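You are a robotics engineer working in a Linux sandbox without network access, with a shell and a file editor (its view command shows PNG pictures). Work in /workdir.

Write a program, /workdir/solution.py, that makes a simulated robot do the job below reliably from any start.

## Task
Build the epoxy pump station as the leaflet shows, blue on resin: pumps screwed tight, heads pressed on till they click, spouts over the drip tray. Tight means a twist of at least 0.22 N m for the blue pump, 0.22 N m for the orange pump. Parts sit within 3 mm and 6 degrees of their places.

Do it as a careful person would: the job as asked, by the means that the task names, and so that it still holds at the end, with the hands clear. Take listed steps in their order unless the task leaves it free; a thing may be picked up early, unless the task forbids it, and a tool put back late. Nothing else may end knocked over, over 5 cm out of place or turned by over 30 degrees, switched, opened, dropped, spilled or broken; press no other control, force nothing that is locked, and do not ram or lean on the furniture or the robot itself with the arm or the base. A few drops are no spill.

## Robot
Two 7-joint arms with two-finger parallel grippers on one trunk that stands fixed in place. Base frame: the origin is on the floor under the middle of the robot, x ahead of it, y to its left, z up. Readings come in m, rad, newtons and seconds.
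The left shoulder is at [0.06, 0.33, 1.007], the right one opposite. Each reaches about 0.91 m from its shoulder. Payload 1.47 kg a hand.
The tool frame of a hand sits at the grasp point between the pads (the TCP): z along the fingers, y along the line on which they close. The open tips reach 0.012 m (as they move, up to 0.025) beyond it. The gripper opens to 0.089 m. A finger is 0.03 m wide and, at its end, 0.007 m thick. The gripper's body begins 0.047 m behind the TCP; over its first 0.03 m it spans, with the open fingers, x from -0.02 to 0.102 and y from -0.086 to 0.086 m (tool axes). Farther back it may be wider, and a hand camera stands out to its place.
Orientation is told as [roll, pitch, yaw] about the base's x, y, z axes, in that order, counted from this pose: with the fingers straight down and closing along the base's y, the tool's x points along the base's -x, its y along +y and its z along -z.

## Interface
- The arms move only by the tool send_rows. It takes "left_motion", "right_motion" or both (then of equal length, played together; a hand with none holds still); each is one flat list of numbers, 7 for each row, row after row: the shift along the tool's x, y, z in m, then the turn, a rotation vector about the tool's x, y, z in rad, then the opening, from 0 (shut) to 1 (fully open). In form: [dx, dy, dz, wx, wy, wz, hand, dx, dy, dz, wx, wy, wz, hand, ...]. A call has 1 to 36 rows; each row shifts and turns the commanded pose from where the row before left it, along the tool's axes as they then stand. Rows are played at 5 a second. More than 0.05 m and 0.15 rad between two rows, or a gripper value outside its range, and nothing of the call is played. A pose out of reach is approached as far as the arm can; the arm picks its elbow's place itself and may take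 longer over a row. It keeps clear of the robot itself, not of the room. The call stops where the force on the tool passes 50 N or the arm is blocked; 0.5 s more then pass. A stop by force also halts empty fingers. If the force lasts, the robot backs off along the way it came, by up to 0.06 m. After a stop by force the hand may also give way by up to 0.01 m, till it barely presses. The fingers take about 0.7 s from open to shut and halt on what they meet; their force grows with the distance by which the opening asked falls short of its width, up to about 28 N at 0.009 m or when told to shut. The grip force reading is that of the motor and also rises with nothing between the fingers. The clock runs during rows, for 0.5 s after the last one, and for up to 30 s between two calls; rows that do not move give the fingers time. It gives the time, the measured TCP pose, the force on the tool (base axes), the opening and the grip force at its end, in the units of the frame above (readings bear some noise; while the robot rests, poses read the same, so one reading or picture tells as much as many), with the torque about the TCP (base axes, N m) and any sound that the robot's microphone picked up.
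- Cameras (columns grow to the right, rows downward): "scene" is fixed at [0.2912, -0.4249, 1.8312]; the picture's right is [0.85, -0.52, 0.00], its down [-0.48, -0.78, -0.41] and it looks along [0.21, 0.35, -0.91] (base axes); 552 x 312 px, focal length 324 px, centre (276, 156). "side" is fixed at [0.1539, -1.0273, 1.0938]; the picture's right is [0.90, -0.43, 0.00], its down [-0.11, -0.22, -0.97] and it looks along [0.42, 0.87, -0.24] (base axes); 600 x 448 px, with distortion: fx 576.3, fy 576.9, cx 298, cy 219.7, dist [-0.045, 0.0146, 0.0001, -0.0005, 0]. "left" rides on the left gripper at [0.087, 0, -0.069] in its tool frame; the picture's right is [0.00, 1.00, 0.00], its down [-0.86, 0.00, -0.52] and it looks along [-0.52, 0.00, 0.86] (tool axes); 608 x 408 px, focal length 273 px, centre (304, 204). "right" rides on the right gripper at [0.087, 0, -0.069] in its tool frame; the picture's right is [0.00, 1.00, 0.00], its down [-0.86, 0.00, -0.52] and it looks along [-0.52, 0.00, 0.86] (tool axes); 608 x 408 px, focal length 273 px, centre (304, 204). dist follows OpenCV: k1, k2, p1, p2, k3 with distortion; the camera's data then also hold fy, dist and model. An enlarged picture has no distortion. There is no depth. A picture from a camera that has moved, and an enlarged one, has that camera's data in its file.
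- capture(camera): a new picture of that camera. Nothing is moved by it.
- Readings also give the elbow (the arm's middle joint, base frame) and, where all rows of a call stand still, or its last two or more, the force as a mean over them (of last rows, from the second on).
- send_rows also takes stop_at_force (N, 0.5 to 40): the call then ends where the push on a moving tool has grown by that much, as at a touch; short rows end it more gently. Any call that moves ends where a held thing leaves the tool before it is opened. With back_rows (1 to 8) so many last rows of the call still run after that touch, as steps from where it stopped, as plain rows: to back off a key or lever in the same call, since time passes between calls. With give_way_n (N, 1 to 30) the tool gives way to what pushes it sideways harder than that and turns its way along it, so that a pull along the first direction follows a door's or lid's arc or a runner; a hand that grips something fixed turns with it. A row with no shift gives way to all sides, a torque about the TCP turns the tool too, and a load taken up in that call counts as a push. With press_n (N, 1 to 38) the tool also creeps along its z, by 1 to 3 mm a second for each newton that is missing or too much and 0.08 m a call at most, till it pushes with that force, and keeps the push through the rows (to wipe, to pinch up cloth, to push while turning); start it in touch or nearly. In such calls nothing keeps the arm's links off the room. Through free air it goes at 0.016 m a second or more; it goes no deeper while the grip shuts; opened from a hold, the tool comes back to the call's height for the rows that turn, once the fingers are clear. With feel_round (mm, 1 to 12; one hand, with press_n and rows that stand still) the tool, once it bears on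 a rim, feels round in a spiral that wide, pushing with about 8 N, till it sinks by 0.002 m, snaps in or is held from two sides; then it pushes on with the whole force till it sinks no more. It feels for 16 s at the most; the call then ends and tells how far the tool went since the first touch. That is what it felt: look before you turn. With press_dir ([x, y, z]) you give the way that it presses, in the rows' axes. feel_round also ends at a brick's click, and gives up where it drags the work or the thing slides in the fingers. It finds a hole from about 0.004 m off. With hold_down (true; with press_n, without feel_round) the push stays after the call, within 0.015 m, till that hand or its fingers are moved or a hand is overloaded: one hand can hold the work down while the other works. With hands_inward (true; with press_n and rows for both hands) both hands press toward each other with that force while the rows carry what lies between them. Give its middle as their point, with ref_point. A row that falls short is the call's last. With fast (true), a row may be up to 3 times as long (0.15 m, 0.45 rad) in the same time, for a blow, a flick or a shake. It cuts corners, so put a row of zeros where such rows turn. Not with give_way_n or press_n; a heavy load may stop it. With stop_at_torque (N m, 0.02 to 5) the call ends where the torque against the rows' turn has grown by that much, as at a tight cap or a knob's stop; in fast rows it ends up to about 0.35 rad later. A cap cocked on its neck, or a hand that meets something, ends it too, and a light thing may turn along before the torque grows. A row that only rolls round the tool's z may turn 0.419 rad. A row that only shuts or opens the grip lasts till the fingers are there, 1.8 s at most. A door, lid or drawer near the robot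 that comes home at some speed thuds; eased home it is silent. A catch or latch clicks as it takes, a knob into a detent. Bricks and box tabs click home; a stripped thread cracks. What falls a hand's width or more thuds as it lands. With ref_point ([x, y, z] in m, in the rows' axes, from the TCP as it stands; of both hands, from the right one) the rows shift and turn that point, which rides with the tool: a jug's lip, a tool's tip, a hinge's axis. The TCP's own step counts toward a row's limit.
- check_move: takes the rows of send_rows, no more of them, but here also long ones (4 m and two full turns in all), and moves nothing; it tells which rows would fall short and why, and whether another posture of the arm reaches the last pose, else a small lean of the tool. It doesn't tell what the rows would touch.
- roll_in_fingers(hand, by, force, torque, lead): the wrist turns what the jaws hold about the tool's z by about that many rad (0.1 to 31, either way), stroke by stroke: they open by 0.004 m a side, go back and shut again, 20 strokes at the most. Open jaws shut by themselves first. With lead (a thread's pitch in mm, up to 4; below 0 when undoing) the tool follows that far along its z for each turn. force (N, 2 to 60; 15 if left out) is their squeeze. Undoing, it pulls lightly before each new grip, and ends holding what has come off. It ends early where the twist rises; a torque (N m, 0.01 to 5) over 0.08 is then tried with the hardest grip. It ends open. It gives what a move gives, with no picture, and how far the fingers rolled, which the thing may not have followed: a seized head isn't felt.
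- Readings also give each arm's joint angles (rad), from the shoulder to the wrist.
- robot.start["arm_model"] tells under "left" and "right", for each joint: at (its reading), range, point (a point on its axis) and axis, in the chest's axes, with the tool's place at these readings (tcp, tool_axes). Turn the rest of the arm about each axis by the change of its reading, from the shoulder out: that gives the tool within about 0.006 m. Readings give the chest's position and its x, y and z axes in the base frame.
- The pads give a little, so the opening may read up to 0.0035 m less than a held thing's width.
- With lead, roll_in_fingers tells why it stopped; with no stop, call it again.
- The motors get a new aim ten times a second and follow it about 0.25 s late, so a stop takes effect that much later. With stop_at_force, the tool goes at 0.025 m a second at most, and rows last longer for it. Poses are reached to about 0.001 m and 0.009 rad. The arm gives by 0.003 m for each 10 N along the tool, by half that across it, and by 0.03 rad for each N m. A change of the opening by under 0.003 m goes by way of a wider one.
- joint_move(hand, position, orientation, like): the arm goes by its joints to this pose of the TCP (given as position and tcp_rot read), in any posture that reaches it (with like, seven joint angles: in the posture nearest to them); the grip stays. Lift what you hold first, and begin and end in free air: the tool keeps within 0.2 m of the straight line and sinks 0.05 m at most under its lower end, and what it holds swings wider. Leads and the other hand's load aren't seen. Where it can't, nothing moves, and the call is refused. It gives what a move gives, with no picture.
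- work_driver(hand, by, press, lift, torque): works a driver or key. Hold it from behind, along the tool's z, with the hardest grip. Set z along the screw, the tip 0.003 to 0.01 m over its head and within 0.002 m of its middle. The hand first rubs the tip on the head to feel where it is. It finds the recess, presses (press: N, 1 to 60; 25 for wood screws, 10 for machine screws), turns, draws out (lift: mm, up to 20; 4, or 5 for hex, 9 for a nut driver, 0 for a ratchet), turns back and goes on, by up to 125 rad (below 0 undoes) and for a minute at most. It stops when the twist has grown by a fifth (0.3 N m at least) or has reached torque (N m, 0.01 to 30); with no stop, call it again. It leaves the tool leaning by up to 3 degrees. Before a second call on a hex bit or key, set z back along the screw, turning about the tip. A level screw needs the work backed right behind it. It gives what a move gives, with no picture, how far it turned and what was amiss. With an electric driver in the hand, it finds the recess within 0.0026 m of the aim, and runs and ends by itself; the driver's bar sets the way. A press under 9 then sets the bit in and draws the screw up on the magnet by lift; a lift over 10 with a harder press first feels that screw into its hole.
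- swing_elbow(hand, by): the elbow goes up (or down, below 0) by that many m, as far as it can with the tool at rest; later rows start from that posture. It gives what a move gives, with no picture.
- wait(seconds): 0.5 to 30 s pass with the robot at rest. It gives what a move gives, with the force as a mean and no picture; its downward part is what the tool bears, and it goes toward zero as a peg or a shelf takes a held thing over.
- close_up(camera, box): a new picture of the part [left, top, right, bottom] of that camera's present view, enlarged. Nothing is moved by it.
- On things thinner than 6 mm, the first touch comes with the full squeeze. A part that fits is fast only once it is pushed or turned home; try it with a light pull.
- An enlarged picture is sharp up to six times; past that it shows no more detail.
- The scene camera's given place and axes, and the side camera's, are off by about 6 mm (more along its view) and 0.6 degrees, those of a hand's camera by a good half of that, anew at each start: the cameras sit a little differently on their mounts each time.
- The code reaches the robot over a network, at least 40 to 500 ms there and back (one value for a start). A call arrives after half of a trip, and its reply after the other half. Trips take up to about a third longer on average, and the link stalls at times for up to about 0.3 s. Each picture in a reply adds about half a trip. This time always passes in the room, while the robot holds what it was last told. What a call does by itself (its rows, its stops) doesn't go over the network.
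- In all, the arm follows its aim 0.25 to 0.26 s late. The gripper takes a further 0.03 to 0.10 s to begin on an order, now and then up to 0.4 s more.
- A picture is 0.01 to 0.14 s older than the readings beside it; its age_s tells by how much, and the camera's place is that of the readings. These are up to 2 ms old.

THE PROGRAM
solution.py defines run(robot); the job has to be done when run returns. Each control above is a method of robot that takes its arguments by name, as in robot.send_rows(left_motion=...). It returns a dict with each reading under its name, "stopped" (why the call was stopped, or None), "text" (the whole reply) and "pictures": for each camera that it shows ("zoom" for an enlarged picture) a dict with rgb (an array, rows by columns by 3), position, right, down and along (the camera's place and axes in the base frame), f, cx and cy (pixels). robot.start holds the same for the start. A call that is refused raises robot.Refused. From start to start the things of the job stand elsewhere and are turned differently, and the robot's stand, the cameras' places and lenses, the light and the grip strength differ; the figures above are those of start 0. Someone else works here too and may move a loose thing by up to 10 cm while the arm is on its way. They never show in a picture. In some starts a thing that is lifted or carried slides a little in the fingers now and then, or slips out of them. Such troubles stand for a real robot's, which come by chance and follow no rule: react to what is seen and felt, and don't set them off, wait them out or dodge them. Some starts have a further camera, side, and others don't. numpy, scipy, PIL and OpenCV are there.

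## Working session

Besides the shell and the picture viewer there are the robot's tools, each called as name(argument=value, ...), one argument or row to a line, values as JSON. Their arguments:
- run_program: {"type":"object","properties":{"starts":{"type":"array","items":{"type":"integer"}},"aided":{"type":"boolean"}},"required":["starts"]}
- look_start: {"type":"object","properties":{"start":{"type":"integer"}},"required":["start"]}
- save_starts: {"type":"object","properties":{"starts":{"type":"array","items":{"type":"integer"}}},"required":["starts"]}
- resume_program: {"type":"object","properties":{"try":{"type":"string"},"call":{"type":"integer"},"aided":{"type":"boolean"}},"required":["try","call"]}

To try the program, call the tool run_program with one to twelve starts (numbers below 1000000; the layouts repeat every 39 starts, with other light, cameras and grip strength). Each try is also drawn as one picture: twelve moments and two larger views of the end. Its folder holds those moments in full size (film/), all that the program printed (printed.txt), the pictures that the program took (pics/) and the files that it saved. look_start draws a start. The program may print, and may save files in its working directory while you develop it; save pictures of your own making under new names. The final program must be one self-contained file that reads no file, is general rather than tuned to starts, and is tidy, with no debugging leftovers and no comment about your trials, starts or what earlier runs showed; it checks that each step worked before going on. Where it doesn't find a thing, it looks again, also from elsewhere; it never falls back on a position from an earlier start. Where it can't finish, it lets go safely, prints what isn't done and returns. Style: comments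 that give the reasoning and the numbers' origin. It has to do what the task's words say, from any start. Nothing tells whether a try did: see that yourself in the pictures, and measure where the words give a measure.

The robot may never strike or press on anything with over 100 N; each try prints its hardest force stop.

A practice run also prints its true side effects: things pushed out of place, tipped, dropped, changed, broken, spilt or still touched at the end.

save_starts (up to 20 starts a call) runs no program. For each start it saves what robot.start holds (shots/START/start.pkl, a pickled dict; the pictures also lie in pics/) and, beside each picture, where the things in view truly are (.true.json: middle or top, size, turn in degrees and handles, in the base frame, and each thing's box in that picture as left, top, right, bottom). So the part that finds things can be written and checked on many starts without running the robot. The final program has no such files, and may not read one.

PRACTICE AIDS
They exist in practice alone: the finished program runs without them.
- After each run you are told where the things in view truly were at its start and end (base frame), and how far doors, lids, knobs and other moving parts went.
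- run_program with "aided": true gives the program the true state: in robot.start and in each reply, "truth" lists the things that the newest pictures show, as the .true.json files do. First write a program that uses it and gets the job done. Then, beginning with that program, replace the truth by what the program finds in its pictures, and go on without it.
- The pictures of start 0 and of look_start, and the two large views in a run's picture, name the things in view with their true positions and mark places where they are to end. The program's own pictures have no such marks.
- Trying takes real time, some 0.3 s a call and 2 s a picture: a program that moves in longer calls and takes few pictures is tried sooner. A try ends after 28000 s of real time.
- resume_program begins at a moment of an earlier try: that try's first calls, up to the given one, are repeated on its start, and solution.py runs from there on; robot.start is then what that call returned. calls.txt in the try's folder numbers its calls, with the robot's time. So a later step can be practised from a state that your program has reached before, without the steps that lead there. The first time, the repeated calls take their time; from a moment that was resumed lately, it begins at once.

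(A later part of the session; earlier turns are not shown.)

View /workdir/runs/029_start22/film.png

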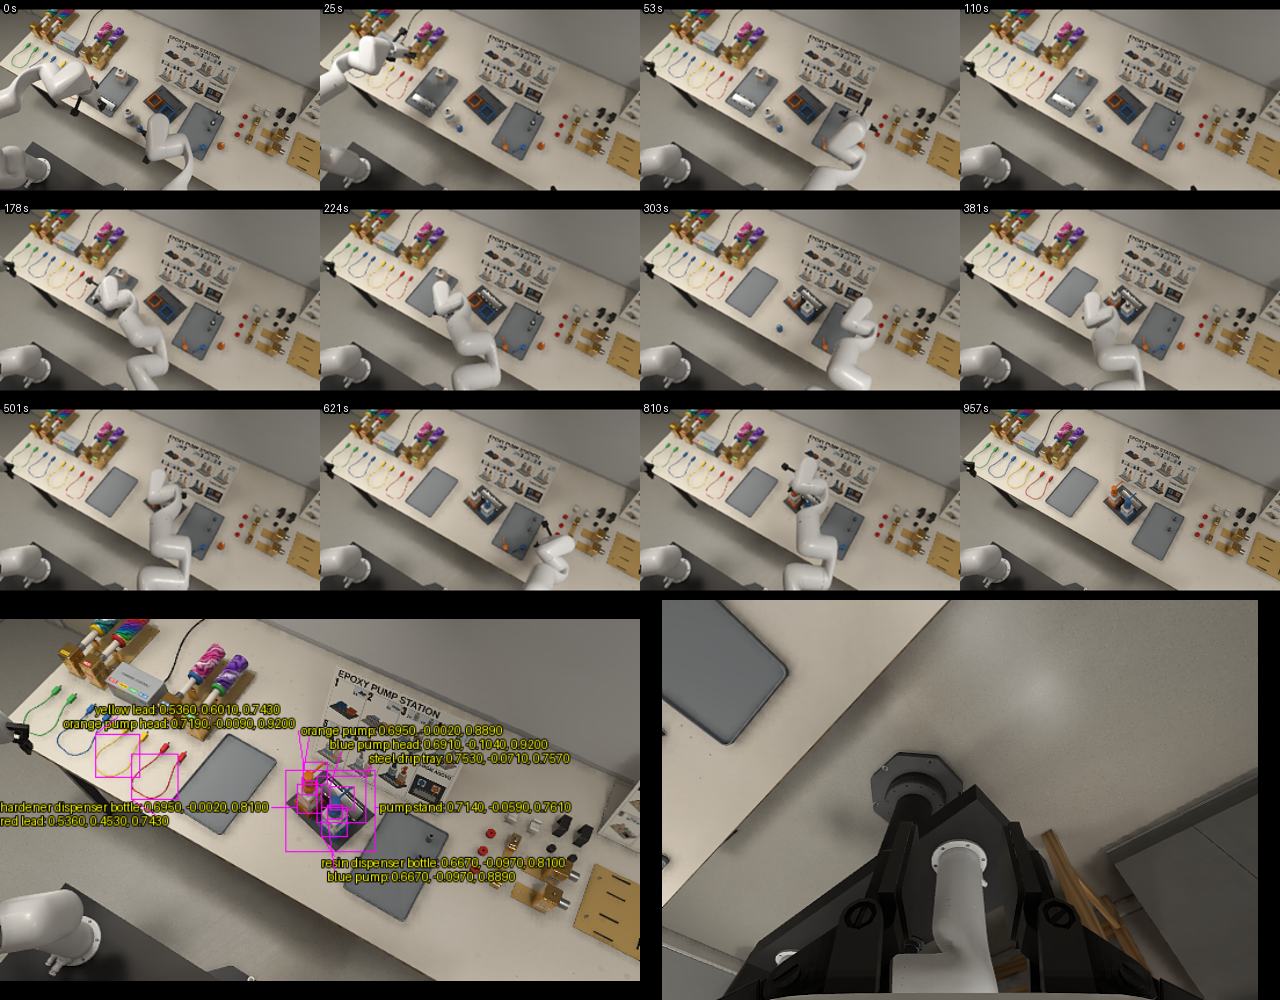

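run_program(
  starts=[30,31,32,33,34,35,36,37,38],
)

```text
start 30: the program ran to its end; ended at 948 s after 410 calls; force stops 0; side effects: none; picture: runs/030_start30/film.png
truly, at the start (base frame, m): pump stand middle [0.639, -0.164, 0.761], turned -72.0 degrees; steel drip tray middle [0.492, 0.115, 0.752], turned -90.0 degrees; resin dispenser bottle middle [0.604, 0.132, 0.805], turned 75.0 degrees; dip tube middle [0.615, -0.46, 0.807], turned -90.0 degrees; hardener dispenser bottle middle [0.455, -0.115, 0.801], turned 99.0 degrees; dip tube middle [0.685, -0.46, 0.807], turned -90.0 degrees; blue pump middle [0.45, -0.228, 0.771], turned -66.0 degrees; blue pump head middle [0.538, -0.506, 0.756], turned 31.0 degrees; orange pump middle [0.63, -0.57, 0.771], turned -13.0 degrees; orange pump head middle [0.858, -0.5, 0.752], turned 107.0 degrees; bottle tray middle [0.577, 0.114, 0.746], turned -90.0 degrees; pump tray middle [0.585, -0.41, 0.76], turned -90.0 degrees; red plug middle [0.59, 0.32, 0.747], turned -90.0 degrees; red lead middle [0.486, 0.353, 0.743]; thumb nut middle [0.7, -0.595, 0.75], turned -90.0 degrees; red plug middle [0.59, 0.386, 0.747], turned -90.0 degrees
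truly, at the end (base frame, m): pump stand middle [0.639, -0.164, 0.761], turned -72.0 degrees; steel drip tray middle [0.6, -0.176, 0.757], turned -72.0 degrees; resin dispenser bottle middle [0.657, -0.105, 0.81], turned 18.0 degrees; dip tube middle [0.658, -0.105, 0.825], turned -59.0 degrees; hardener dispenser bottle middle [0.688, -0.201, 0.81], turned 18.0 degrees; dip tube middle [0.688, -0.201, 0.825], turned -59.0 degrees; blue pump middle [0.657, -0.105, 0.889], turned -77.0 degrees; blue pump head middle [0.633, -0.113, 0.921], turned -72.0 degrees; orange pump middle [0.688, -0.201, 0.889], turned 28.0 degrees; orange pump head middle [0.663, -0.208, 0.92], turned -73.0 degrees; yellow lead middle [0.486, 0.501, 0.743]
Looking again: the tray left the fingers.
The pump station is built.

start 31: the program ran to its end; ended at 970 s after 431 calls; force stops 0; side effects: none; picture: runs/030_start31/film.png
truly, at the start (base frame, m): pump stand middle [0.696, -0.057, 0.761], turned 111.0 degrees; steel drip tray middle [0.579, 0.266, 0.752], turned -99.0 degrees; resin dispenser bottle middle [0.706, 0.203, 0.805], turned 142.0 degrees; dip tube middle [0.643, -0.367, 0.807], turned -94.0 degrees; hardener dispenser bottle middle [0.704, 0.304, 0.805], turned 1.0 degrees; dip tube middle [0.713, -0.371, 0.807], turned -94.0 degrees; blue pump middle [0.554, -0.323, 0.775], turned -114.0 degrees; blue pump head middle [0.506, -0.153, 0.752], turned 120.0 degrees; orange pump middle [0.519, -0.066, 0.771], turned 10.0 degrees; orange pump head middle [0.506, 0.042, 0.752], turned -26.0 degrees; bottle tray middle [0.652, 0.25, 0.746], turned -99.0 degrees; red lead middle [0.536, 0.453, 0.743]; red plug middle [0.64, 0.42, 0.747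], turned -90.0 degrees; pump tray middle [0.616, -0.315, 0.76], turned -94.0 degrees; red plug middle [0.64, 0.486, 0.747], turned -90.0 degrees
truly, at the end (base frame, m): pump stand middle [0.696, -0.057, 0.761], turned 111.0 degrees; steel drip tray middle [0.734, -0.042, 0.757], turned 111.0 degrees; resin dispenser bottle middle [0.682, -0.116, 0.81], turned 111.0 degrees; dip tube middle [0.646, -0.024, 0.825], turned -77.0 degrees; hardener dispenser bottle middle [0.646, -0.024, 0.81], turned -69.0 degrees; dip tube middle [0.681, -0.117, 0.825], turned -71.0 degrees; blue pump middle [0.682, -0.116, 0.889], turned -101.0 degrees; blue pump head middle [0.706, -0.107, 0.92], turned 111.0 degrees; orange pump middle [0.646, -0.024, 0.889], turned 20.0 degrees; orange pump head middle [0.669, -0.014, 0.92], turned 112.0 degrees; yellow lead middle [0.536, 0.601, 0.743]; red lead middle [0.536, 0.453, 0.743]
Looking again: the tray was not gripped as planned.
Looking again: the blue bottle is not where it was.
Looking again: the orange bottle is not where it was.
The pump station is built.

start 32: the program ran to its end; ended at 909 s after 392 calls; force stops 0; side effects: none; picture: runs/030_start32/film.png
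truly, at the start (base frame, m): pump stand middle [0.587, 0.004, 0.761], turned 172.0 degrees; steel drip tray middle [0.451, 0.25, 0.752], turned -78.0 degrees; resin dispenser bottle middle [0.597, 0.23, 0.805], turned -8.0 degrees; dip tube middle [0.576, -0.285, 0.807], turned -87.0 degrees; hardener dispenser bottle middle [0.632, 0.319, 0.805], turned 25.0 degrees; dip tube middle [0.646, -0.281, 0.807], turned -87.0 degrees; blue pump middle [0.512, -0.412, 0.771], turned -77.0 degrees; blue pump head middle [0.574, -0.223, 0.756], turned 96.0 degrees; orange pump middle [0.408, -0.029, 0.771], turned 33.0 degrees; orange pump head middle [0.444, -0.171, 0.756], turned 178.0 degrees; pump tray middle [0.544, -0.236, 0.76], turned -87.0 degrees; bottle tray middle [0.534, 0.268, 0.746], turned -78.0 degrees; red plug middle [0.54, 0.47, 0.747], turned -90.0 degrees; red lead middle [0.436, 0.503, 0.743]; thumb nut middle [0.65, -0.445, 0.75], turned -90.0 degrees
truly, at the end (base frame, m): pump stand middle [0.587, 0.004, 0.761], turned 172.0 degrees; steel drip tray middle [0.593, 0.044, 0.757], turned -8.0 degrees; resin dispenser bottle middle [0.632, -0.037, 0.81], turned 82.0 degrees; dip tube middle [0.534, -0.024, 0.825], turned -53.0 degrees; hardener dispenser bottle middle [0.533, -0.024, 0.81], turned -8.0 degrees; dip tube middle [0.632, -0.038, 0.825], turned -65.0 degrees; blue pump middle [0.632, -0.037, 0.889], turned -56.0 degrees; blue pump head middle [0.636, -0.011, 0.921], turned 172.0 degrees; orange pump middle [0.533, -0.024, 0.889], turned 33.0 degrees; orange pump head middle [0.537, 0.002, 0.92], turned 172.0 degrees; red lead middle [0.436, 0.503, 0.743]; yellow lead middle [0.436, 0.651, 0.743]; red plug middle [0.54, 0.536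, 0.747], turned -90.0 degrees; yellow plug middle [0.539, 0.618, 0.747], turned -90.0 degrees; red plug middle [0.54, 0.47, 0.747], turned -90.0 degrees; yellow plug middle [0.539, 0.684, 0.747], turned -90.0 degrees
The pump station is built.

start 33: the program ran to its end; ended at 733 s after 382 calls; force stops 0; side effects: none; picture: runs/030_start33/film.png
truly, at the start (base frame, m): pump stand middle [0.589, -0.007, 0.761], turned -61.0 degrees; steel drip tray middle [0.528, 0.325, 0.752], turned 170.0 degrees; resin dispenser bottle middle [0.586, 0.232, 0.805], turned -100.0 degrees; dip tube middle [0.615, -0.31, 0.807], turned -90.0 degrees; hardener dispenser bottle middle [0.668, 0.239, 0.805], turned 18.0 degrees; dip tube middle [0.685, -0.31, 0.807], turned -90.0 degrees; blue pump middle [0.728, -0.393, 0.771], turned -106.0 degrees; blue pump head middle [0.497, -0.44, 0.752], turned -39.0 degrees; orange pump middle [0.409, -0.102, 0.771], turned -111.0 degrees; orange pump head middle [0.573, -0.22, 0.756], turned 8.0 degrees; pump tray middle [0.585, -0.26, 0.76], turned -90.0 degrees; bottle tray middle [0.574, 0.28, 0.746], turned -100.0 degrees
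truly, at the end (base frame, m): pump stand middle [0.589, -0.007, 0.761], turned -61.0 degrees; steel drip tray middle [0.554, -0.028, 0.757], turned 119.0 degrees; resin dispenser bottle middle [0.596, 0.053, 0.81], turned -151.0 degrees; dip tube middle [0.595, 0.053, 0.825], turned -62.0 degrees; hardener dispenser bottle middle [0.644, -0.035, 0.81], turned -61.0 degrees; dip tube middle [0.644, -0.034, 0.825], turned -61.0 degrees; blue pump middle [0.596, 0.053, 0.889], turned -166.0 degrees; blue pump head middle [0.574, 0.041, 0.92], turned -61.0 degrees; orange pump middle [0.644, -0.035, 0.889], turned -138.0 degrees; orange pump head middle [0.622, -0.047, 0.921], turned -61.0 degrees; red lead middle [0.486, 0.503, 0.743]; yellow lead middle [0.486, 0.651, 0.743]
The pump station is built.

start 34: the program ran to its end; ended at 849 s after 413 calls; force stops 0; side effects: none; picture: runs/030_start34/film.png
truly, at the start (base frame, m): pump stand middle [0.569, 0.075, 0.761], turned -5.0 degrees; steel drip tray middle [0.462, 0.283, 0.752], turned -102.0 degrees; resin dispenser bottle middle [0.394, 0.109, 0.801], turned 166.0 degrees; dip tube middle [0.553, -0.275, 0.807], turned -88.0 degrees; hardener dispenser bottle middle [0.56, 0.339, 0.805], turned 126.0 degrees; dip tube middle [0.623, -0.272, 0.807], turned -88.0 degrees; blue pump middle [0.47, -0.054, 0.771], turned 80.0 degrees; blue pump head middle [0.459, -0.295, 0.756], turned 66.0 degrees; orange pump middle [0.808, -0.252, 0.771], turned -116.0 degrees; orange pump head middle [0.574, -0.201, 0.756], turned 1.0 degrees; spinner motor middle [0.655, -0.571, 0.788], turned -90.0 degrees; bottle tray middle [0.529, 0.294, 0.746], turned -83.0 degrees; spinner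 motor middle [0.74, -0.571, 0.788], turned -90.0 degrees; support bridge middle [0.715, -0.46, 0.761], turned -90.0 degrees; thumb nut middle [0.65, -0.395, 0.75], turned -90.0 degrees; thumb nut middle [0.71, -0.395, 0.75], turned -90.0 degrees
truly, at the end (base frame, m): pump stand middle [0.569, 0.075, 0.761], turned -5.0 degrees; steel drip tray middle [0.566, 0.035, 0.757], turned 175.0 degrees; resin dispenser bottle middle [0.523, 0.115, 0.81], turned 175.0 degrees; dip tube middle [0.622, 0.106, 0.825], turned -49.0 degrees; hardener dispenser bottle middle [0.622, 0.106, 0.81], turned 85.0 degrees; dip tube middle [0.523, 0.115, 0.825], turned -35.0 degrees; blue pump middle [0.523, 0.115, 0.889], turned 44.0 degrees; blue pump head middle [0.521, 0.09, 0.92], turned -5.0 degrees; orange pump middle [0.622, 0.106, 0.889], turned -101.0 degrees; orange pump head middle [0.62, 0.08, 0.92], turned -5.0 degrees; red lead middle [0.436, 0.553, 0.743]; yellow lead middle [0.436, 0.701, 0.743]; red plug middle [0.54, 0.586, 0.747], turned -90.0 degrees; red plug middle [0.54, 0.52, 0.747], turned -90.0 degrees; yellow plug middle [0.539, 0.668, 0.747], turned -90.0 degrees
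Looking again: the blue pump is not where it was.
The pump station is built.

start 35: the program ran to its end; ended at 791 s after 394 calls; force stops 0; side effects: none; picture: runs/030_start35/film.png
truly, at the start (base frame, m): pump stand middle [0.42, -0.065, 0.761], turned -87.0 degrees; steel drip tray middle [0.297, 0.169, 0.752], turned -85.0 degrees; resin dispenser bottle middle [0.412, 0.157, 0.805], turned 176.0 degrees; dip tube middle [0.387, -0.358, 0.807], turned -91.0 degrees; hardener dispenser bottle middle [0.376, 0.231, 0.805], turned -8.0 degrees; dip tube middle [0.457, -0.36, 0.807], turned -91.0 degrees; blue pump middle [0.541, -0.093, 0.771], turned -3.0 degrees; blue pump head middle [0.269, -0.115, 0.752], turned 151.0 degrees; orange pump middle [0.675, -0.326, 0.771], turned 151.0 degrees; orange pump head middle [0.268, -0.413, 0.752], turned -96.0 degrees; bottle tray middle [0.381, 0.177, 0.746], turned -85.0 degrees; pump tray middle [0.359, -0.307, 0.76], turned -91.0 degrees; pump station leaflet middle [0.688, -0.04, 0.873], turned -93.0 degrees; red plug middle [0.39, 0.42, 0.747], turned -90.0 degrees; thumb nut middle [0.5, -0.495, 0.75], turned -90.0 degrees; thumb nut middle [0.56, -0.495, 0.75], turned -90.0 degrees
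truly, at the end (base frame, m): pump stand middle [0.42, -0.065, 0.761], turned -87.0 degrees; steel drip tray middle [0.379, -0.066, 0.757], turned 93.0 degrees; resin dispenser bottle middle [0.453, -0.013, 0.81], turned 93.0 degrees; dip tube middle [0.458, -0.113, 0.825], turned -57.0 degrees; hardener dispenser bottle middle [0.458, -0.113, 0.81], turned -87.0 degrees; dip tube middle [0.453, -0.013, 0.825], turned -61.0 degrees; blue pump middle [0.453, -0.013, 0.889], turned 59.0 degrees; blue pump head middle [0.427, -0.014, 0.92], turned -87.0 degrees; orange pump middle [0.458, -0.113, 0.889], turned -111.0 degrees; orange pump head middle [0.432, -0.114, 0.92], turned -87.0 degrees; yellow plug middle [0.39, 0.568, 0.747], turned -90.0 degrees; yellow lead middle [0.286, 0.601, 0.743]; red plug middle [0.39, 0.486, 0.747], turned -90.0 degrees; yellow plug middle [0.389, 0.634, 0.747], turned -90.0 degrees; red lead middle [0.286, 0.453, 0.743]; spinner motor middle [0.505, -0.671, 0.788], turned -90.0 degrees
The pump station is built.

start 36: the program ran to its end; ended at 834 s after 368 calls; force stops 0; side effects: none; picture: runs/030_start36/film.png
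truly, at the start (base frame, m): pump stand middle [0.57, -0.085, 0.761], turned 26.0 degrees; steel drip tray middle [0.556, 0.174, 0.752], turned 8.0 degrees; resin dispenser bottle middle [0.705, 0.104, 0.805], turned 26.0 degrees; dip tube middle [0.644, -0.391, 0.807], turned -93.0 degrees; hardener dispenser bottle middle [0.607, 0.315, 0.801], turned 72.0 degrees; dip tube middle [0.714, -0.395, 0.807], turned -93.0 degrees; blue pump middle [0.628, -0.286, 0.775], turned 97.0 degrees; blue pump head middle [0.522, -0.358, 0.756], turned -59.0 degrees; orange pump middle [0.74, -0.346, 0.775], turned 140.0 degrees; orange pump head middle [0.571, -0.501, 0.752], turned 47.0 degrees; bottle tray middle [0.607, 0.152, 0.746], turned -87.0 degrees; red lead middle [0.486, 0.403, 0.743]; red plug middle [0.59, 0.37, 0.747], turned -90.0 degrees; red plug middle [0.59, 0.436, 0.747], turned -90.0 degrees
truly, at the end (base frame, m): pump stand middle [0.57, -0.085, 0.761], turned 26.0 degrees; steel drip tray middle [0.589, -0.121, 0.757], turned 26.0 degrees; resin dispenser bottle middle [0.51, -0.076, 0.81], turned 26.0 degrees; dip tube middle [0.51, -0.075, 0.825], turned -64.0 degrees; hardener dispenser bottle middle [0.6, -0.032, 0.81], turned 116.0 degrees; dip tube middle [0.6, -0.031, 0.825], turned -65.0 degrees; blue pump middle [0.51, -0.076, 0.889], turned 38.0 degrees; blue pump head middle [0.521, -0.099, 0.921], turned 25.0 degrees; orange pump middle [0.6, -0.032, 0.889], turned 129.0 degrees; orange pump head middle [0.611, -0.055, 0.92], turned 26.0 degrees; yellow lead middle [0.486, 0.551, 0.743]; red lead middle [0.486, 0.403, 0.743]
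The pump station is built.

start 37: the program ran to its end; ended at 831 s after 417 calls; force stops 0; side effects: none; picture: runs/030_start37/film.png
truly, at the start (base frame, m): pump stand middle [0.515, -0.046, 0.761], turned 33.0 degrees; steel drip tray middle [0.476, 0.236, 0.752], turned -96.0 degrees; resin dispenser bottle middle [0.602, 0.358, 0.801], turned 93.0 degrees; dip tube middle [0.542, -0.333, 0.807], turned -89.0 degrees; hardener dispenser bottle middle [0.61, 0.205, 0.805], turned 81.0 degrees; dip tube middle [0.612, -0.332, 0.807], turned -89.0 degrees; blue pump middle [0.713, -0.348, 0.771], turned 131.0 degrees; blue pump head middle [0.531, -0.466, 0.752], turned -55.0 degrees; orange pump middle [0.568, -0.257, 0.775], turned -129.0 degrees; orange pump head middle [0.462, -0.295, 0.756], turned 136.0 degrees; bottle tray middle [0.561, 0.226, 0.746], turned -96.0 degrees; pump tray middle [0.511, -0.284, 0.76], turned -89.0 degrees; red plug middle [0.54, 0.42, 0.747], turned -90.0 degrees; red lead middle [0.436, 0.453, 0.743]
truly, at the end (base frame, m): pump stand middle [0.515, -0.046, 0.761], turned 33.0 degrees; steel drip tray middle [0.538, -0.08, 0.757], turned 33.0 degrees; resin dispenser bottle middle [0.454, -0.044, 0.81], turned -57.0 degrees; dip tube middle [0.538, 0.01, 0.825], turned -56.0 degrees; hardener dispenser bottle middle [0.539, 0.01, 0.81], turned 33.0 degrees; dip tube middle [0.454, -0.044, 0.825], turned -55.0 degrees; blue pump middle [0.454, -0.044, 0.889], turned 157.0 degrees; blue pump head middle [0.468, -0.066, 0.921], turned 33.0 degrees; orange pump middle [0.539, 0.01, 0.889], turned -121.0 degrees; orange pump head middle [0.553, -0.011, 0.92], turned 33.0 degrees; yellow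 lead middle [0.436, 0.601, 0.743]; red lead middle [0.436, 0.453, 0.743]; yellow plug middle [0.54, 0.568, 0.747], turned -90.0 degrees; yellow plug middle [0.539, 0.634, 0.747], turned -90.0 degrees; red plug middle [0.54, 0.486, 0.747], turned -90.0 degrees
Looking again: the tray is not where it was.
The pump station is built.

start 38: the program ran to its end; ended at 966 s after 389 calls; force stops 0; side effects: none; picture: runs/030_start38/film.png
truly, at the start (base frame, m): pump stand middle [0.55, -0.046, 0.761], turned -95.0 degrees; steel drip tray middle [0.379, 0.258, 0.752], turned -95.0 degrees; resin dispenser bottle middle [0.552, 0.209, 0.805], turned -171.0 degrees; dip tube middle [0.536, -0.378, 0.807], turned -77.0 degrees; hardener dispenser bottle middle [0.454, 0.265, 0.805], turned 169.0 degrees; dip tube middle [0.605, -0.363, 0.807], turned -77.0 degrees; blue pump middle [0.366, -0.146, 0.771], turned -169.0 degrees; blue pump head middle [0.381, -0.304, 0.756], turned -71.0 degrees; orange pump middle [0.608, -0.311, 0.775], turned 25.0 degrees; orange pump head middle [0.348, 0.008, 0.752], turned -128.0 degrees; pump tray middle [0.496, -0.336, 0.76], turned -77.0 degrees; bottle tray middle [0.464, 0.251, 0.746], turned -95.0 degrees; pump station leaflet middle [0.774, -0.087, 0.873], turned -89.0 degrees; thumb nut middle [0.6, -0.495, 0.75], turned -90.0 degrees; red plug middle [0.49, 0.42, 0.747], turned -90.0 degrees; thumb nut middle [0.66, -0.495, 0.75], turned -90.0 degrees
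truly, at the end (base frame, m): pump stand middle [0.55, -0.046, 0.761], turned -95.0 degrees; steel drip tray middle [0.51, -0.043, 0.757], turned 85.0 degrees; resin dispenser bottle middle [0.59, 0.0, 0.81], turned 175.0 degrees; dip tube middle [0.582, -0.099, 0.825], turned -54.0 degrees; hardener dispenser bottle middle [0.582, -0.098, 0.81], turned 175.0 degrees; dip tube middle [0.59, 0.0, 0.825], turned -56.0 degrees; blue pump middle [0.59, 0.0, 0.889], turned -157.0 degrees; blue pump head middle [0.564, 0.002, 0.92], turned -94.0 degrees; orange pump middle [0.582, -0.098, 0.889], turned -38.0 degrees; orange pump head middle [0.556, -0.096, 0.92], turned -94.0 degrees; yellow lead middle [0.386, 0.601, 0.743]; red lead middle [0.386, 0.453, 0.743]; red plug middle [0.49, 0.42, 0.747], turned -90.0 degrees
The pump station is built.
```

```bash
cd /workdir && cat > tmp/chk30.py <<'E'
import numpy as np
D={
30:((0.639,-0.164,-72),(0.6,-0.176,-72),(0.657,-0.105,18),(0.688,-0.201,18),(0.633,-0.113,-72),(0.663,-0.208,-73)),
31:((0.696,-0.057,111),(0.734,-0.042,111),(0.682,-0.116,111),(0.646,-0.024,-69),(0.706,-0.107,111),(0.669,-0.014,112)),
32:((0.587,0.004,172),(0.593,0.044,-8),(0.632,-0.037,82),(0.533,-0.024,-8),(0.636,-0.011,172),(0.537,0.002,172)),
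33:((0.589,-0.007,-61),(0.554,-0.028,119),(0.596,0.053,-151),(0.644,-0.035,-61),(0.574,0.041,-61),(0.622,-0.047,-61)),
34:((0.569,0.075,-5),(0.566,0.035,175),(0.523,0.115,175),(0.622,0.106,85),(0.521,0.09,-5),(0.62,0.08,-5)),
35:((0.42,-0.065,-87),(0.379,-0.066,93),(0.453,-0.013,93),(0.458,-0.113,-87),(0.427,-0.014,-87),(0.432,-0.114,-87)),
36:((0.57,-0.085,26),(0.589,-0.121,26),(0.51,-0.076,26),(0.6,-0.032,116),(0.521,-0.099,25),(0.611,-0.055,26)),
37:((0.515,-0.046,33),(0.538,-0.08,33),(0.454,-0.044,-57),(0.539,0.01,33),(0.468,-0.066,33),(0.553,-0.011,33)),
38:((0.55,-0.046,-95),(0.51,-0.043,85),(0.59,0.0,175),(0.582,-0.098,175),(0.564,0.002,-94),(0.556,-0.096,-94)),
}
for k,(s,*ps) in D.items():
    a=np.radians(s[2]);R=np.array([[np.cos(a),np.sin(a)],[-np.sin(a),np.cos(a)]])
    print(k,' | '.join('%s %6.1f %6.1f %3d'%(n,*(1000*R@(np.array(p[:2])-s[:2])),(p[2]-s[2]+45)%90-45) for n,p in zip(('tray','res','hard','bh','oh'),ps)))
E
python3 tmp/chk30.py; grep -il -E "crack|thud" runs/029_start*/calls.txt runs/030_start*/calls.txt; head -c 1500 runs/030_start30/calls.txt; cmp solution.py runs/030_start30/solution.py && echo same
```

```text
30 tray   -0.6  -40.8   0 | res  -50.6   35.4   0 | hard   50.3   35.2   0 | bh  -50.4   10.1   0 | oh   49.3    9.2  -1
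31 tray    0.4  -40.9   0 | res  -50.1   34.2   0 | hard   48.7   34.9   0 | bh  -50.3    8.6   0 | oh   49.8    9.8   1
32 tray   -0.4  -40.4   0 | res  -50.3   34.3   0 | hard   49.6   35.2   0 | bh  -50.6    8.0   0 | oh   49.2    8.9   0
33 tray    1.4  -40.8   0 | res  -49.1   35.2   0 | hard   51.2   34.5   0 | bh  -49.3   10.2   0 | oh   51.0    9.5   0
34 tray    0.5  -40.1   0 | res  -49.3   35.8   0 | hard   50.1   35.5   0 | bh  -49.1   10.8   0 | oh   50.4    9.4   0
35 tray   -1.1  -41.0   0 | res  -50.2   35.7   0 | hard   49.9   35.4   0 | bh  -50.6    9.7   0 | oh   49.6    9.4   0
36 tray    1.3  -40.7   0 | res  -50.0   34.4   0 | hard   50.2   34.5   0 | bh  -50.2    8.9  -1 | oh   50.0    9.0   0
37 tray    0.8  -41.0   0 | res  -50.1   34.9   0 | hard   50.6   33.9   0 | bh  -50.3    8.8   0 | oh   50.9    8.7   0
38 tray    0.5  -40.1   0 | res  -49.3   35.8   0 | hard   49.0   36.4   0 | bh  -49.0    9.8   1 | oh   49.3   10.3   1
1 1.6 s send_rows
2 5.5 s joint_move
3 6.9 s send_rows
4 11.0 s joint_move
5 12.1 s send_rows
6 14.7 s send_rows
7 15.0 s capture
8 17.1 s send_rows
9 17.4 s capture
10 19.4 s send_rows
11 19.7 s capture
12 22.4 s send_rows
13 22.7 s capture
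14 24.7 s send_rows
15 25.1 s capture
16 27.0 s send_rows
17 27.3 s capture
18 30.3 s send_rows
19 30.7 s capture
20 32.6 s send_rows
21 32.9 s capture
22 34.9 s send_rows
23 35.2 s capture
24 38.5 s joint_move
25 39.5 s send_rows
26 42.1 s send_rows
27 42.5 s capture
28 44.4 s send_rows
29 44.7 s capture
30 46.6 s send_rows
31 47.0 s capture
32 49.5 s send_rows
33 49.9 s capture
34 51.8 s send_rows
35 52.1 s capture
36 54.1 s send_rows
37 54.4 s capture
38 57.2 s send_rows
39 57.5 s capture
40 59.7 s send_rows
41 60.1 s capture
42 62.0 s send_rows
43 62.4 s capture
44 87.5 s send_rows
45 87.8 s close_up
46 92.2 s send_rows
47 92.6 s close_up
48 96.3 s send_rows
49 96.7 s close_up
50 101.0 s send_rows
51 101.3 s close_up
52 111.2 s send_rows
53 114.8 s joint_move
54 121.7 s send_rows
55 122.1 s close_up
56 125.9 s send_rows
57 126.2 s close_up
58 130.0 s send_rows
59 130.4 s close_up
60 134.3 s send_rows
61 134.6 s close_up
62 169.8 s send_rows
63 172.2 s joint_move
64 173.4 s send_rows
65 178.5 s send_rows
66 178.8 s close_up
67 181.3 s send_rows
68 181.6 s close_up
69 183.4 s send_rows
70 185.1 s send_rows
71 187.0 s send_rows
72 188.7 s send_rows
73 189.0 s close_up
74 194.1 s send_rows
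75 195.8 s send_rows
76 200.6 s send_rows
77 201.same
```

View /workdir/runs/030_start31/film.png

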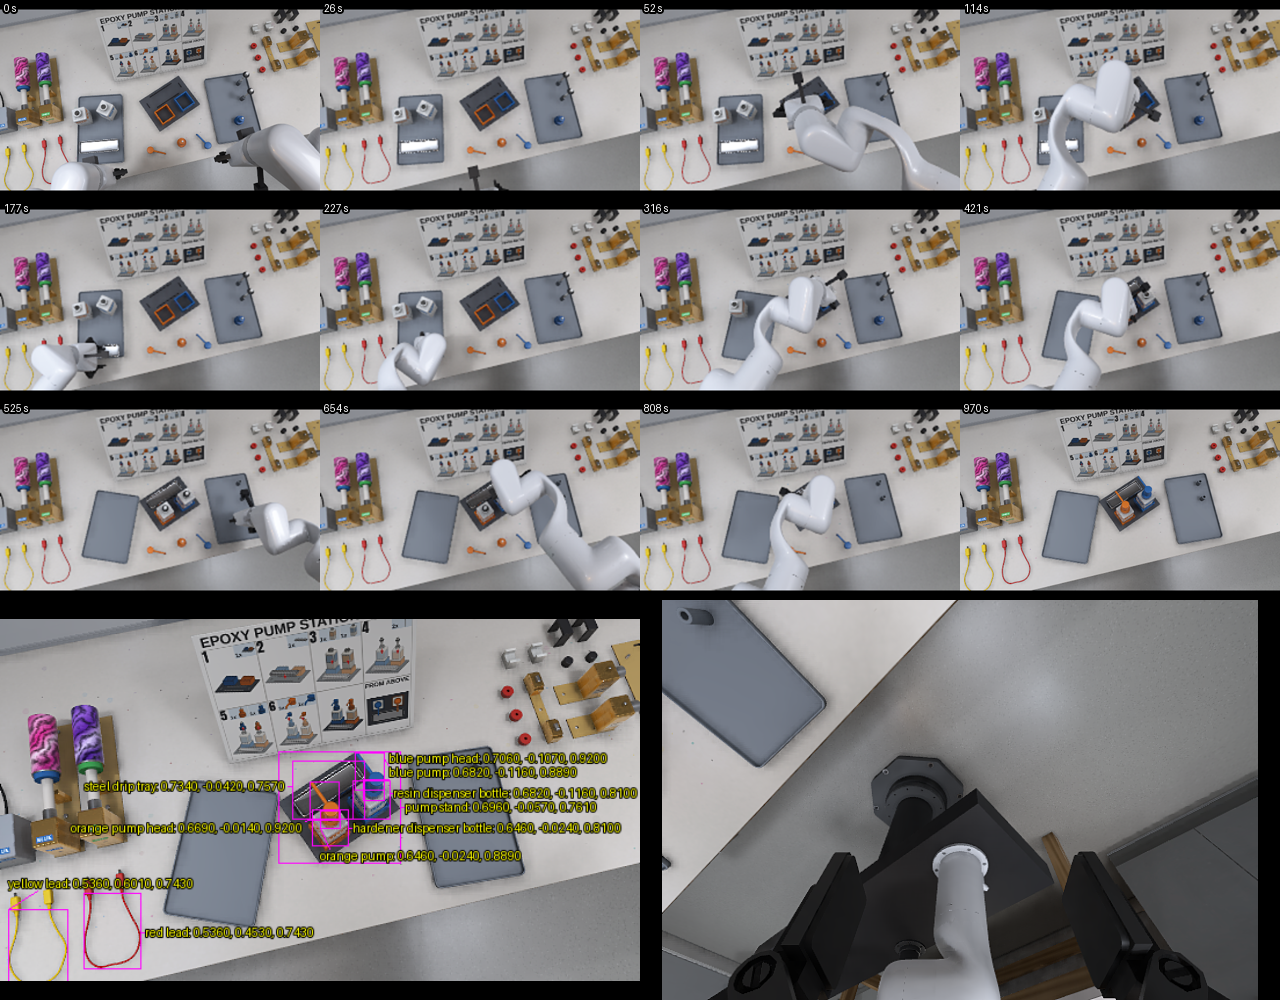

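View /workdir/runs/030_start30/film.png

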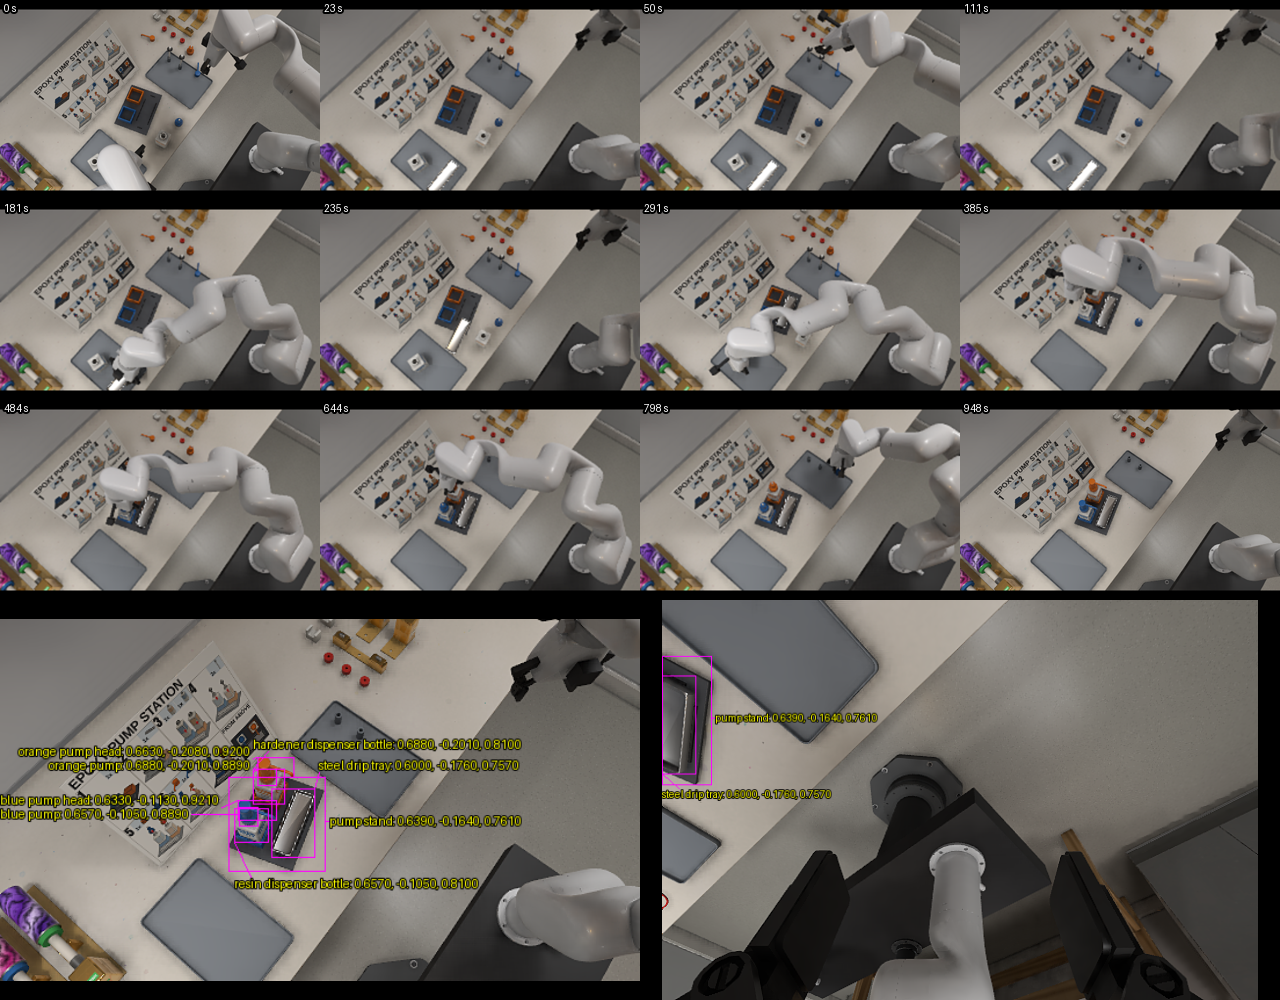

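```bash
cd /workdir && awk '$2>105 && $2<260' runs/030_start31/calls.txt; ls runs/030_start31/pics | grep png | sed -n 20,60p; ls runs/030_start31/film; grep -n "not gripped as planned" solution.py
```

```text
50 106.0 s joint_move
51 113.5 s send_rows
52 113.7 s close_up
53 118.3 s send_rows
54 118.6 s close_up
55 122.2 s send_rows
56 122.5 s close_up
57 126.7 s send_rows
58 126.9 s close_up
59 158.4 s send_rows
60 164.6 s send_rows
61 164.8 s close_up
62 167.4 s send_rows
63 167.7 s close_up
64 169.4 s send_rows
65 175.2 s send_rows
66 176.5 s send_rows
67 178.1 s send_rows
68 179.4 s send_rows
69 184.7 s send_rows
70 184.9 s capture
71 186.8 s send_rows
72 187.1 s capture
73 188.9 s send_rows
74 189.2 s capture
75 197.2 s send_rows
76 197.5 s close_up
77 201.8 s send_rows
78 202.1 s close_up
79 205.7 s send_rows
80 206.0 s close_up
81 210.3 s send_rows
82 210.6 s close_up
83 214.6 s send_rows
84 216.5 s send_rows
85 216.8 s close_up
86 219.2 s send_rows
87 219.5 s close_up
88 221.2 s send_rows
89 227.0 s send_rows
90 228.6 s send_rows
91 228.8 s capture
92 235.6 s send_rows
93 235.8 s capture
94 238.0 s send_rows
95 238.3 s capture
96 241.2 s send_rows
97 243.5 s send_rows
98 246.5 s send_rows
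99 248.4 s send_rows
100 248.7 s close_up
101 250.5 s send_rows
102 255.3 s send_rows
103 255.6 s close_up
104 257.1 s send_rows
043_right.png
045_right.png
048_right.png
051_zoom.png
053_zoom.png
056_zoom.png
058_zoom.png
064_zoom.png
066_zoom.png
069_zoom.png
071_zoom.png
075_zoom.png
078_zoom.png
086_left.png
089_left.png
091_left.png
094_zoom.png
096_zoom.png
098_zoom.png
101_zoom.png
104_zoom.png
106_zoom.png
111_left.png
113_left.png
115_left.png
121_zoom.png
125_zoom.png
128_left.png
130_left.png
132_left.png
135_zoom.png
137_zoom.png
139_zoom.png
141_zoom.png
145_zoom.png
147_zoom.png
151_zoom.png
154_zoom.png
156_zoom.png
161_zoom.png
165_zoom.png
00_0s.png
01_26s.png
02_52s.png
03_114s.png
04_177s.png
05_227s.png
06_316s.png
07_421s.png
08_525s.png
09_654s.png
10_808s.png
11_970s.png
1499:            raise Missing(part, "was not gripped as planned")
```

```bash
cd /workdir && python3 - <<'E'
from PIL import Image, ImageDraw
P='runs/030_start31/'
fs=['pics/075_zoom.png','pics/078_zoom.png','pics/086_left.png','pics/089_left.png','film/03_114s.png','film/04_177s.png']
W,H=620,416
im=Image.new('RGB',(2*W,3*H))
for i,f in enumerate(fs):
    a=Image.open(P+f).convert('RGB'); print(f,a.size); a.thumbnail((W,H)); ImageDraw.Draw(a).text((4,4),f,fill=(255,255,0)); im.paste(a,((i%2)*W,(i//2)*H))
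im.save('tmp/s31.png')
E
sed -n 1425,1530p solution.py
```

```text
pics/075_zoom.png (608, 408)
pics/078_zoom.png (608, 408)
pics/086_left.png (608, 408)
pics/089_left.png (608, 408)
film/03_114s.png (640, 400)
film/04_177s.png (640, 400)
            cells = np.argwhere(level & (terrain.heights < BENCH + 0.006) & (cv2.erode(self.floor, disc(0.02)) > 0))
            places = np.c_[MAP_CORNER + CELL * cells, terrain.heights[tuple(cells.T)] - BENCH]
            costs = np.max([np.linalg.norm((places - arm.shoulder)[:, :2], axis=1) for arm in self.arms], axis=0)
            costs += 2 * terrain.around(radius + 0.04)[tuple(cells.T)]
            costs += np.linalg.norm((places - part.middle)[:, :2], axis=1) / 2
            for place in shun:
                costs[np.linalg.norm((places - place)[:, :2], axis=1) < radius + 0.12] = np.inf
            for rank in range(count):
                if np.isfinite(costs).any():
                    place = places[np.argmin(costs)]
                    costs[np.linalg.norm(places - place, axis=1) < 0.07] = np.inf
                    span = 2 * np.pi / (1 if fallen else HANDLING[part.kind].symmetry)
                    spots += [(rank, frame(place, UP * yaw) @ rest) for yaw in np.arange(0, span, np.pi / 4)]
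        return [pose for _, pose in sorted(spots, key=lambda entry: entry[0])]

    def plan(self, part, goals, last_resort=False):
        """The next carry: the part to one of the goals, or to where it can be taken better, or a neighbour aside."""
        terrain = self.terrain(part)
        best = min(self.plans(part, goals, terrain), default=Plan(np.inf))
        fair = 2 * DETOUR + 8 * bool(part.fallen)  # standing a part up always takes a leaning hand
        if best.cost < fair:
            return best
        ends = np.array([part.middle, *(goal[:3, 3] for goal in goals[:1])])
        for other in self.others(part, self.stand, *self.mounted, *self.tubes.values()):
            if np.linalg.norm((ends - other.middle)[:, :2], axis=1).min() < 0.17:  # near enough to be in the hand's way
                freed = min(self.plans(part, goals, self.terrain(part, other)), default=Plan(np.inf))
                if freed.cost + DETOUR < best.cost:
                    spots = self.free_spots(other, other.fallen, 6, [part.middle, self.stand.middle])
                    aside = min(self.plans(other, spots, self.terrain(other)), default=Plan(np.inf))
                    best = min(best, replace(aside, cost=aside.cost / 2 + DETOUR + freed.cost))
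        spots = self.free_spots(part, part.fallen, 8) if part.fallen or part.kind != "tube" else []
        for tried, plan in enumerate(self.plans(part, spots, terrain)):
            if best.cost < fair + tried / 4:
                break
            if plan.cost + DETOUR < best.cost:
                onward = min(self.plans(replace(part, pose=plan.goal), goals[:24], terrain), default=Plan(np.inf))
                best = min(best, replace(plan, cost=plan.cost + DETOUR + onward.cost))
        if np.isfinite(best.cost):
            return best
        if last_resort or not part.fallen:
            raise Trouble(f"no hand can bring the {part} to its place")
        return self.plan(part, self.free_spots(part, part.fallen, 4, [part.middle]), True)  # into the open, at least

    def reach(self, plan):
        """Bring the fingers round the part, measuring it anew on the way.  False if it has moved meanwhile."""
        if self.carry and tilt_of(self.carry.start) > 0.5:  # standing a part up can leave the wrist wound round
            self.park(self.carry.arm)
        arm, part, grip, self.carry = plan.arm, plan.part, plan.grip, plan
        self.use(arm)
        arm.set_fingers(grip.opening)
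        part.pose, tool, views = plan.start, plan.start @ plan.grasp, []
        over = part.placed[:, 2].max() + 0.008 - apply(tool, hand_shape(grip.opening)[0].corners)[:, 2].min()
        hover = shifted(tool, UP * max(HOVER, over + 0.025))  # the first look is better from higher up
        self.travel(arm, hover if arm.slack(hover) > 0 else shifted(tool, UP * max(HOVER, over)))
        for _ in range(2):
            views.append(arm.look(part.placed))
            self.confirm(part, views, STANDING if tilt_of(plan.start) < 0.03 else any_way(part, plan.start), 0.008)
            if np.linalg.norm(part.pose[:3, 3] - plan.start[:3, 3]) > 0.008:
                return False
            # The tool shifts and turns along with the part, but keeps its tilt.
            change, pads = part.pose @ np.linalg.inv(plan.start), apply(tool, [UP * tip_reach(grip.width)])
            grasp = frame(apply(change, pads)[0], UP * yaw_of(change)) @ shifted(tool, -pads[0])
            arm.settle(shifted(grasp, UP * over))
        if arm.feel_down(grasp, gently=0) and arm.pose[2, 3] > grasp[2, 3] + 0.003:
            arm.move(shifted(grasp, UP * (over + 0.02)))
            raise Missing(part, "or something beside it is in the way of the fingers")
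        arm.settle(grasp)
        return True

    def shut(self, arm, part):
        grip = self.carry.grip
        arm.set_fingers(0)
        if abs(arm.gap - grip.width) > 0.003:
            self.let_go(arm, part)
            raise Missing(part, "was not gripped as planned")
        arm.held, arm.held_gap, arm.hold = part, arm.gap, np.linalg.inv(arm.pose) @ part.pose
        arm.hold[1, 3] -= apply(arm.hold @ grip.axis, [UP * (grip.tips[0] + 0.01)])[0, 1]  # the fingers centre it

    def check_hold(self, arm, view=None):
        """Measure the part in the fingers; False if it isn't seen there.

        It can slide along the pads, swing between them and, if round, roll.
        """
        part, closing = arm.held, arm.pose[:3, 1]
        views, others = [view or arm.look(part.placed)], self.others(part)
        lever = part.pose[:3, 3] - apply(arm.pose, [UP * (tip_reach(arm.gap) - 0.008)])[0]
        freedom = np.c_[loose(0.002, 0.0006, 0.002, 0.004, 0, 0.004, axes=arm.pose),
                        loose(0, 0, 0, 0, 0, 0.05 * (part.kind == "head"), axes=part.pose),
                        0.04 * np.r_[np.cross(closing, lever), closing]]
        pose, shown = measure(part, views, others, freedom, 0.004)
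        depth = tip_reach(arm.gap) - apply(arm.hold, part.corners)[:, 2].min()  # a longer slide would have lost it
        slides = [(0, z) for z in np.arange(0.009, min(depth, 0.05) - 0.004, 0.007)]
        for x, z in ((0.004, 0.004), (-0.004, -0.004), *slides):
            if shown < 0.55:
                guess = shifted(part.pose, arm.pose[:3, :3] @ (x, 0, z))
                other, more = fit(part, views, others, 2 * freedom, 0.006, guess)
                if more > shown + 0.15:
                    pose, shown = other, more
        if shown > 0.3:
            part.pose, arm.hold = pose, np.linalg.inv(arm.pose) @ pose
        return shown > 0.2

    def let_go(self, arm, part):
        """Open the fingers, draw them back along themselves, and rise clear of the part."""
        arm.held = None
        arm.set_fingers(self.carry.grip.release)
```

View /workdir/tmp/s31.png

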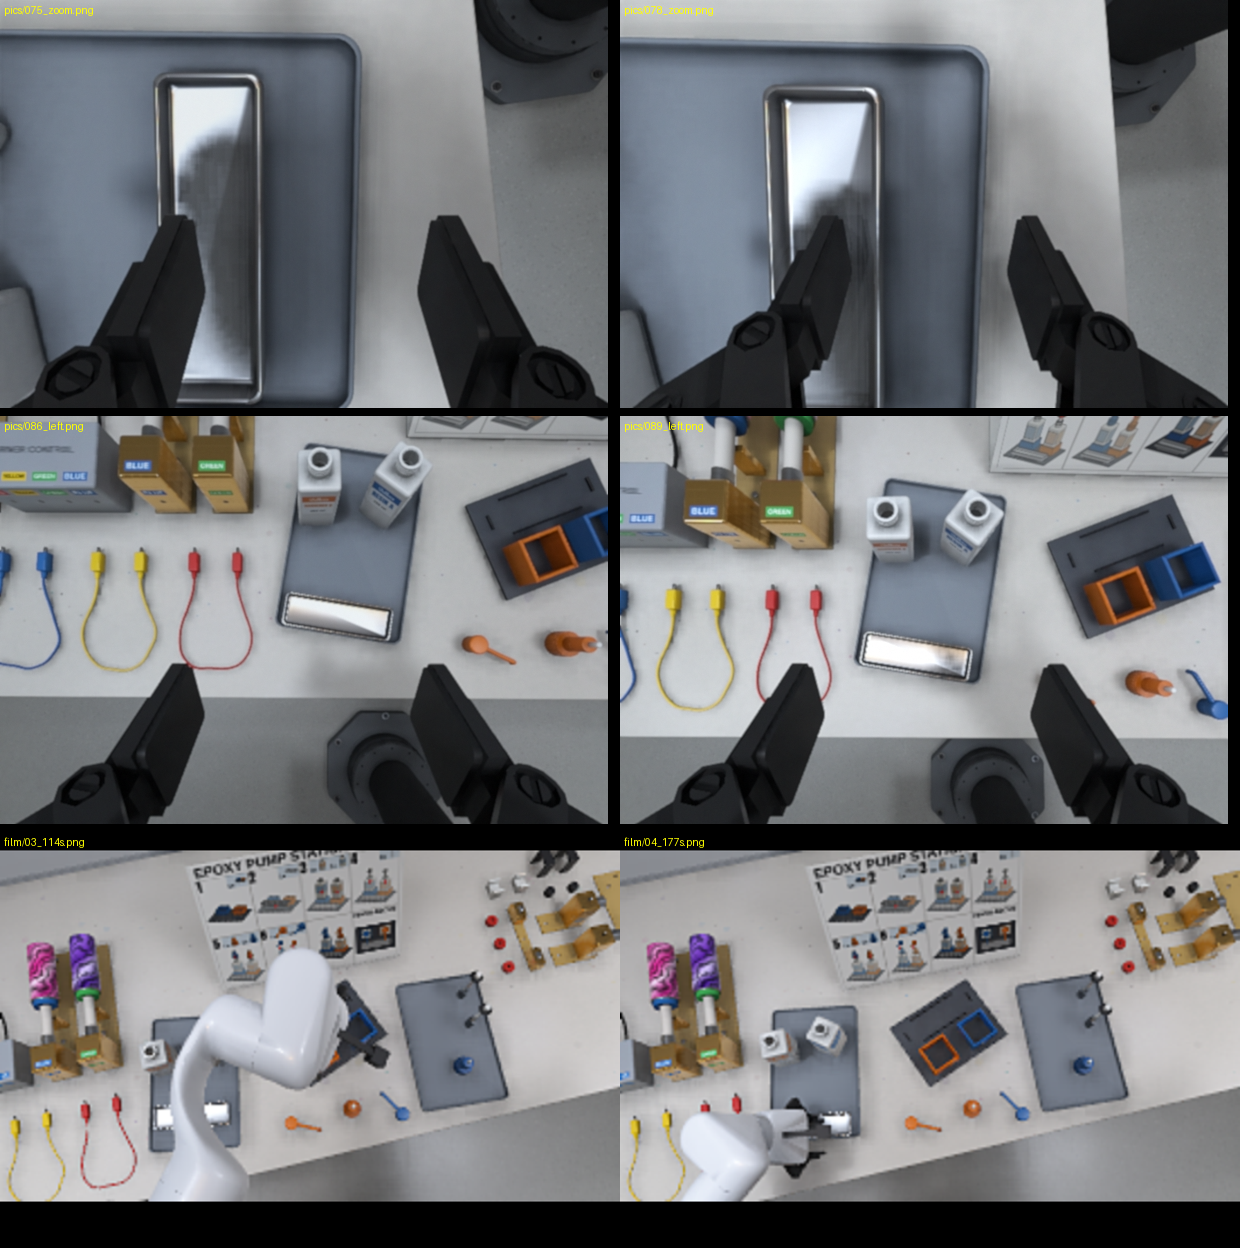

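```bash
cd /workdir && ls; wc -l src/*; cat dev.sh build.sh lg.sh; ls runs/030_start31/pics | head -50 | tr '\n' ' '; cat runs/030_start31/pics/075_zoom.json
```

```text
build.sh
cache.py
data
dev.py
dev.sh
drop.sh
ed.py
ev.sh
exp.py
lg.sh
lib.py
lib0.py
mont.py
off.py
off2.py
pics
plan_test.py
pp.sh
pq.sh
runs
shots
solution.py
src
start0
tmp
truth.py
    94 src/a_base.py
   166 src/b_shapes.py
   158 src/c_arm.py
   192 src/d_vision.py
   179 src/e_search.py
   226 src/f_plan.py
   338 src/g_cell.py
   213 src/h_hands.py
   270 src/i_job.py
   131 src/x_debug.py
    24 src/y_fast.py
  1991 total
cd /workdir; sh build.sh; cat lib.py src/x_debug.py > solution.py; python -c "import solution"
cd /workdir/src; cat [a-w]_*.py > ../lib.py
#!/bin/sh
# lg.sh run start from-pattern nlines
grep -v -E 'MOVED (spinner|bearing)|^ *$' runs/$1_start$2/printed.txt | grep -m1 -A${4:-20} -E "$3" | cut -c1-${5:-190}
000_left.json 000_left.png 000_right.json 000_right.png 000_scene.json 000_scene.png 000_side.json 000_side.png 007_left.json 007_left.png 009_left.json 009_left.png 011_left.json 011_left.png 014_left.json 014_left.png 016_left.json 016_left.png 018_left.json 018_left.png 021_left.json 021_left.png 023_left.json 023_left.png 025_left.json 025_left.png 029_right.json 029_right.png 031_right.json 031_right.png 034_right.json 034_right.png 036_right.json 036_right.png 038_right.json 038_right.png 041_right.json 041_right.png 043_right.json 043_right.png 045_right.json 045_right.png 048_right.json 048_right.png 051_zoom.json 051_zoom.png 053_zoom.json 053_zoom.png 056_zoom.json 056_zoom.png {"position": [0.5236, 0.2178, 0.9525], "right": [-0.9892, 0.1468, -0.0038], "down": [0.1458, 0.985, 0.0921], "along": [0.0173, 0.0906, -0.9958], "f": 414.0, "cx": 306.3, "cy": 168.4, "age_s":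 0.02}
```

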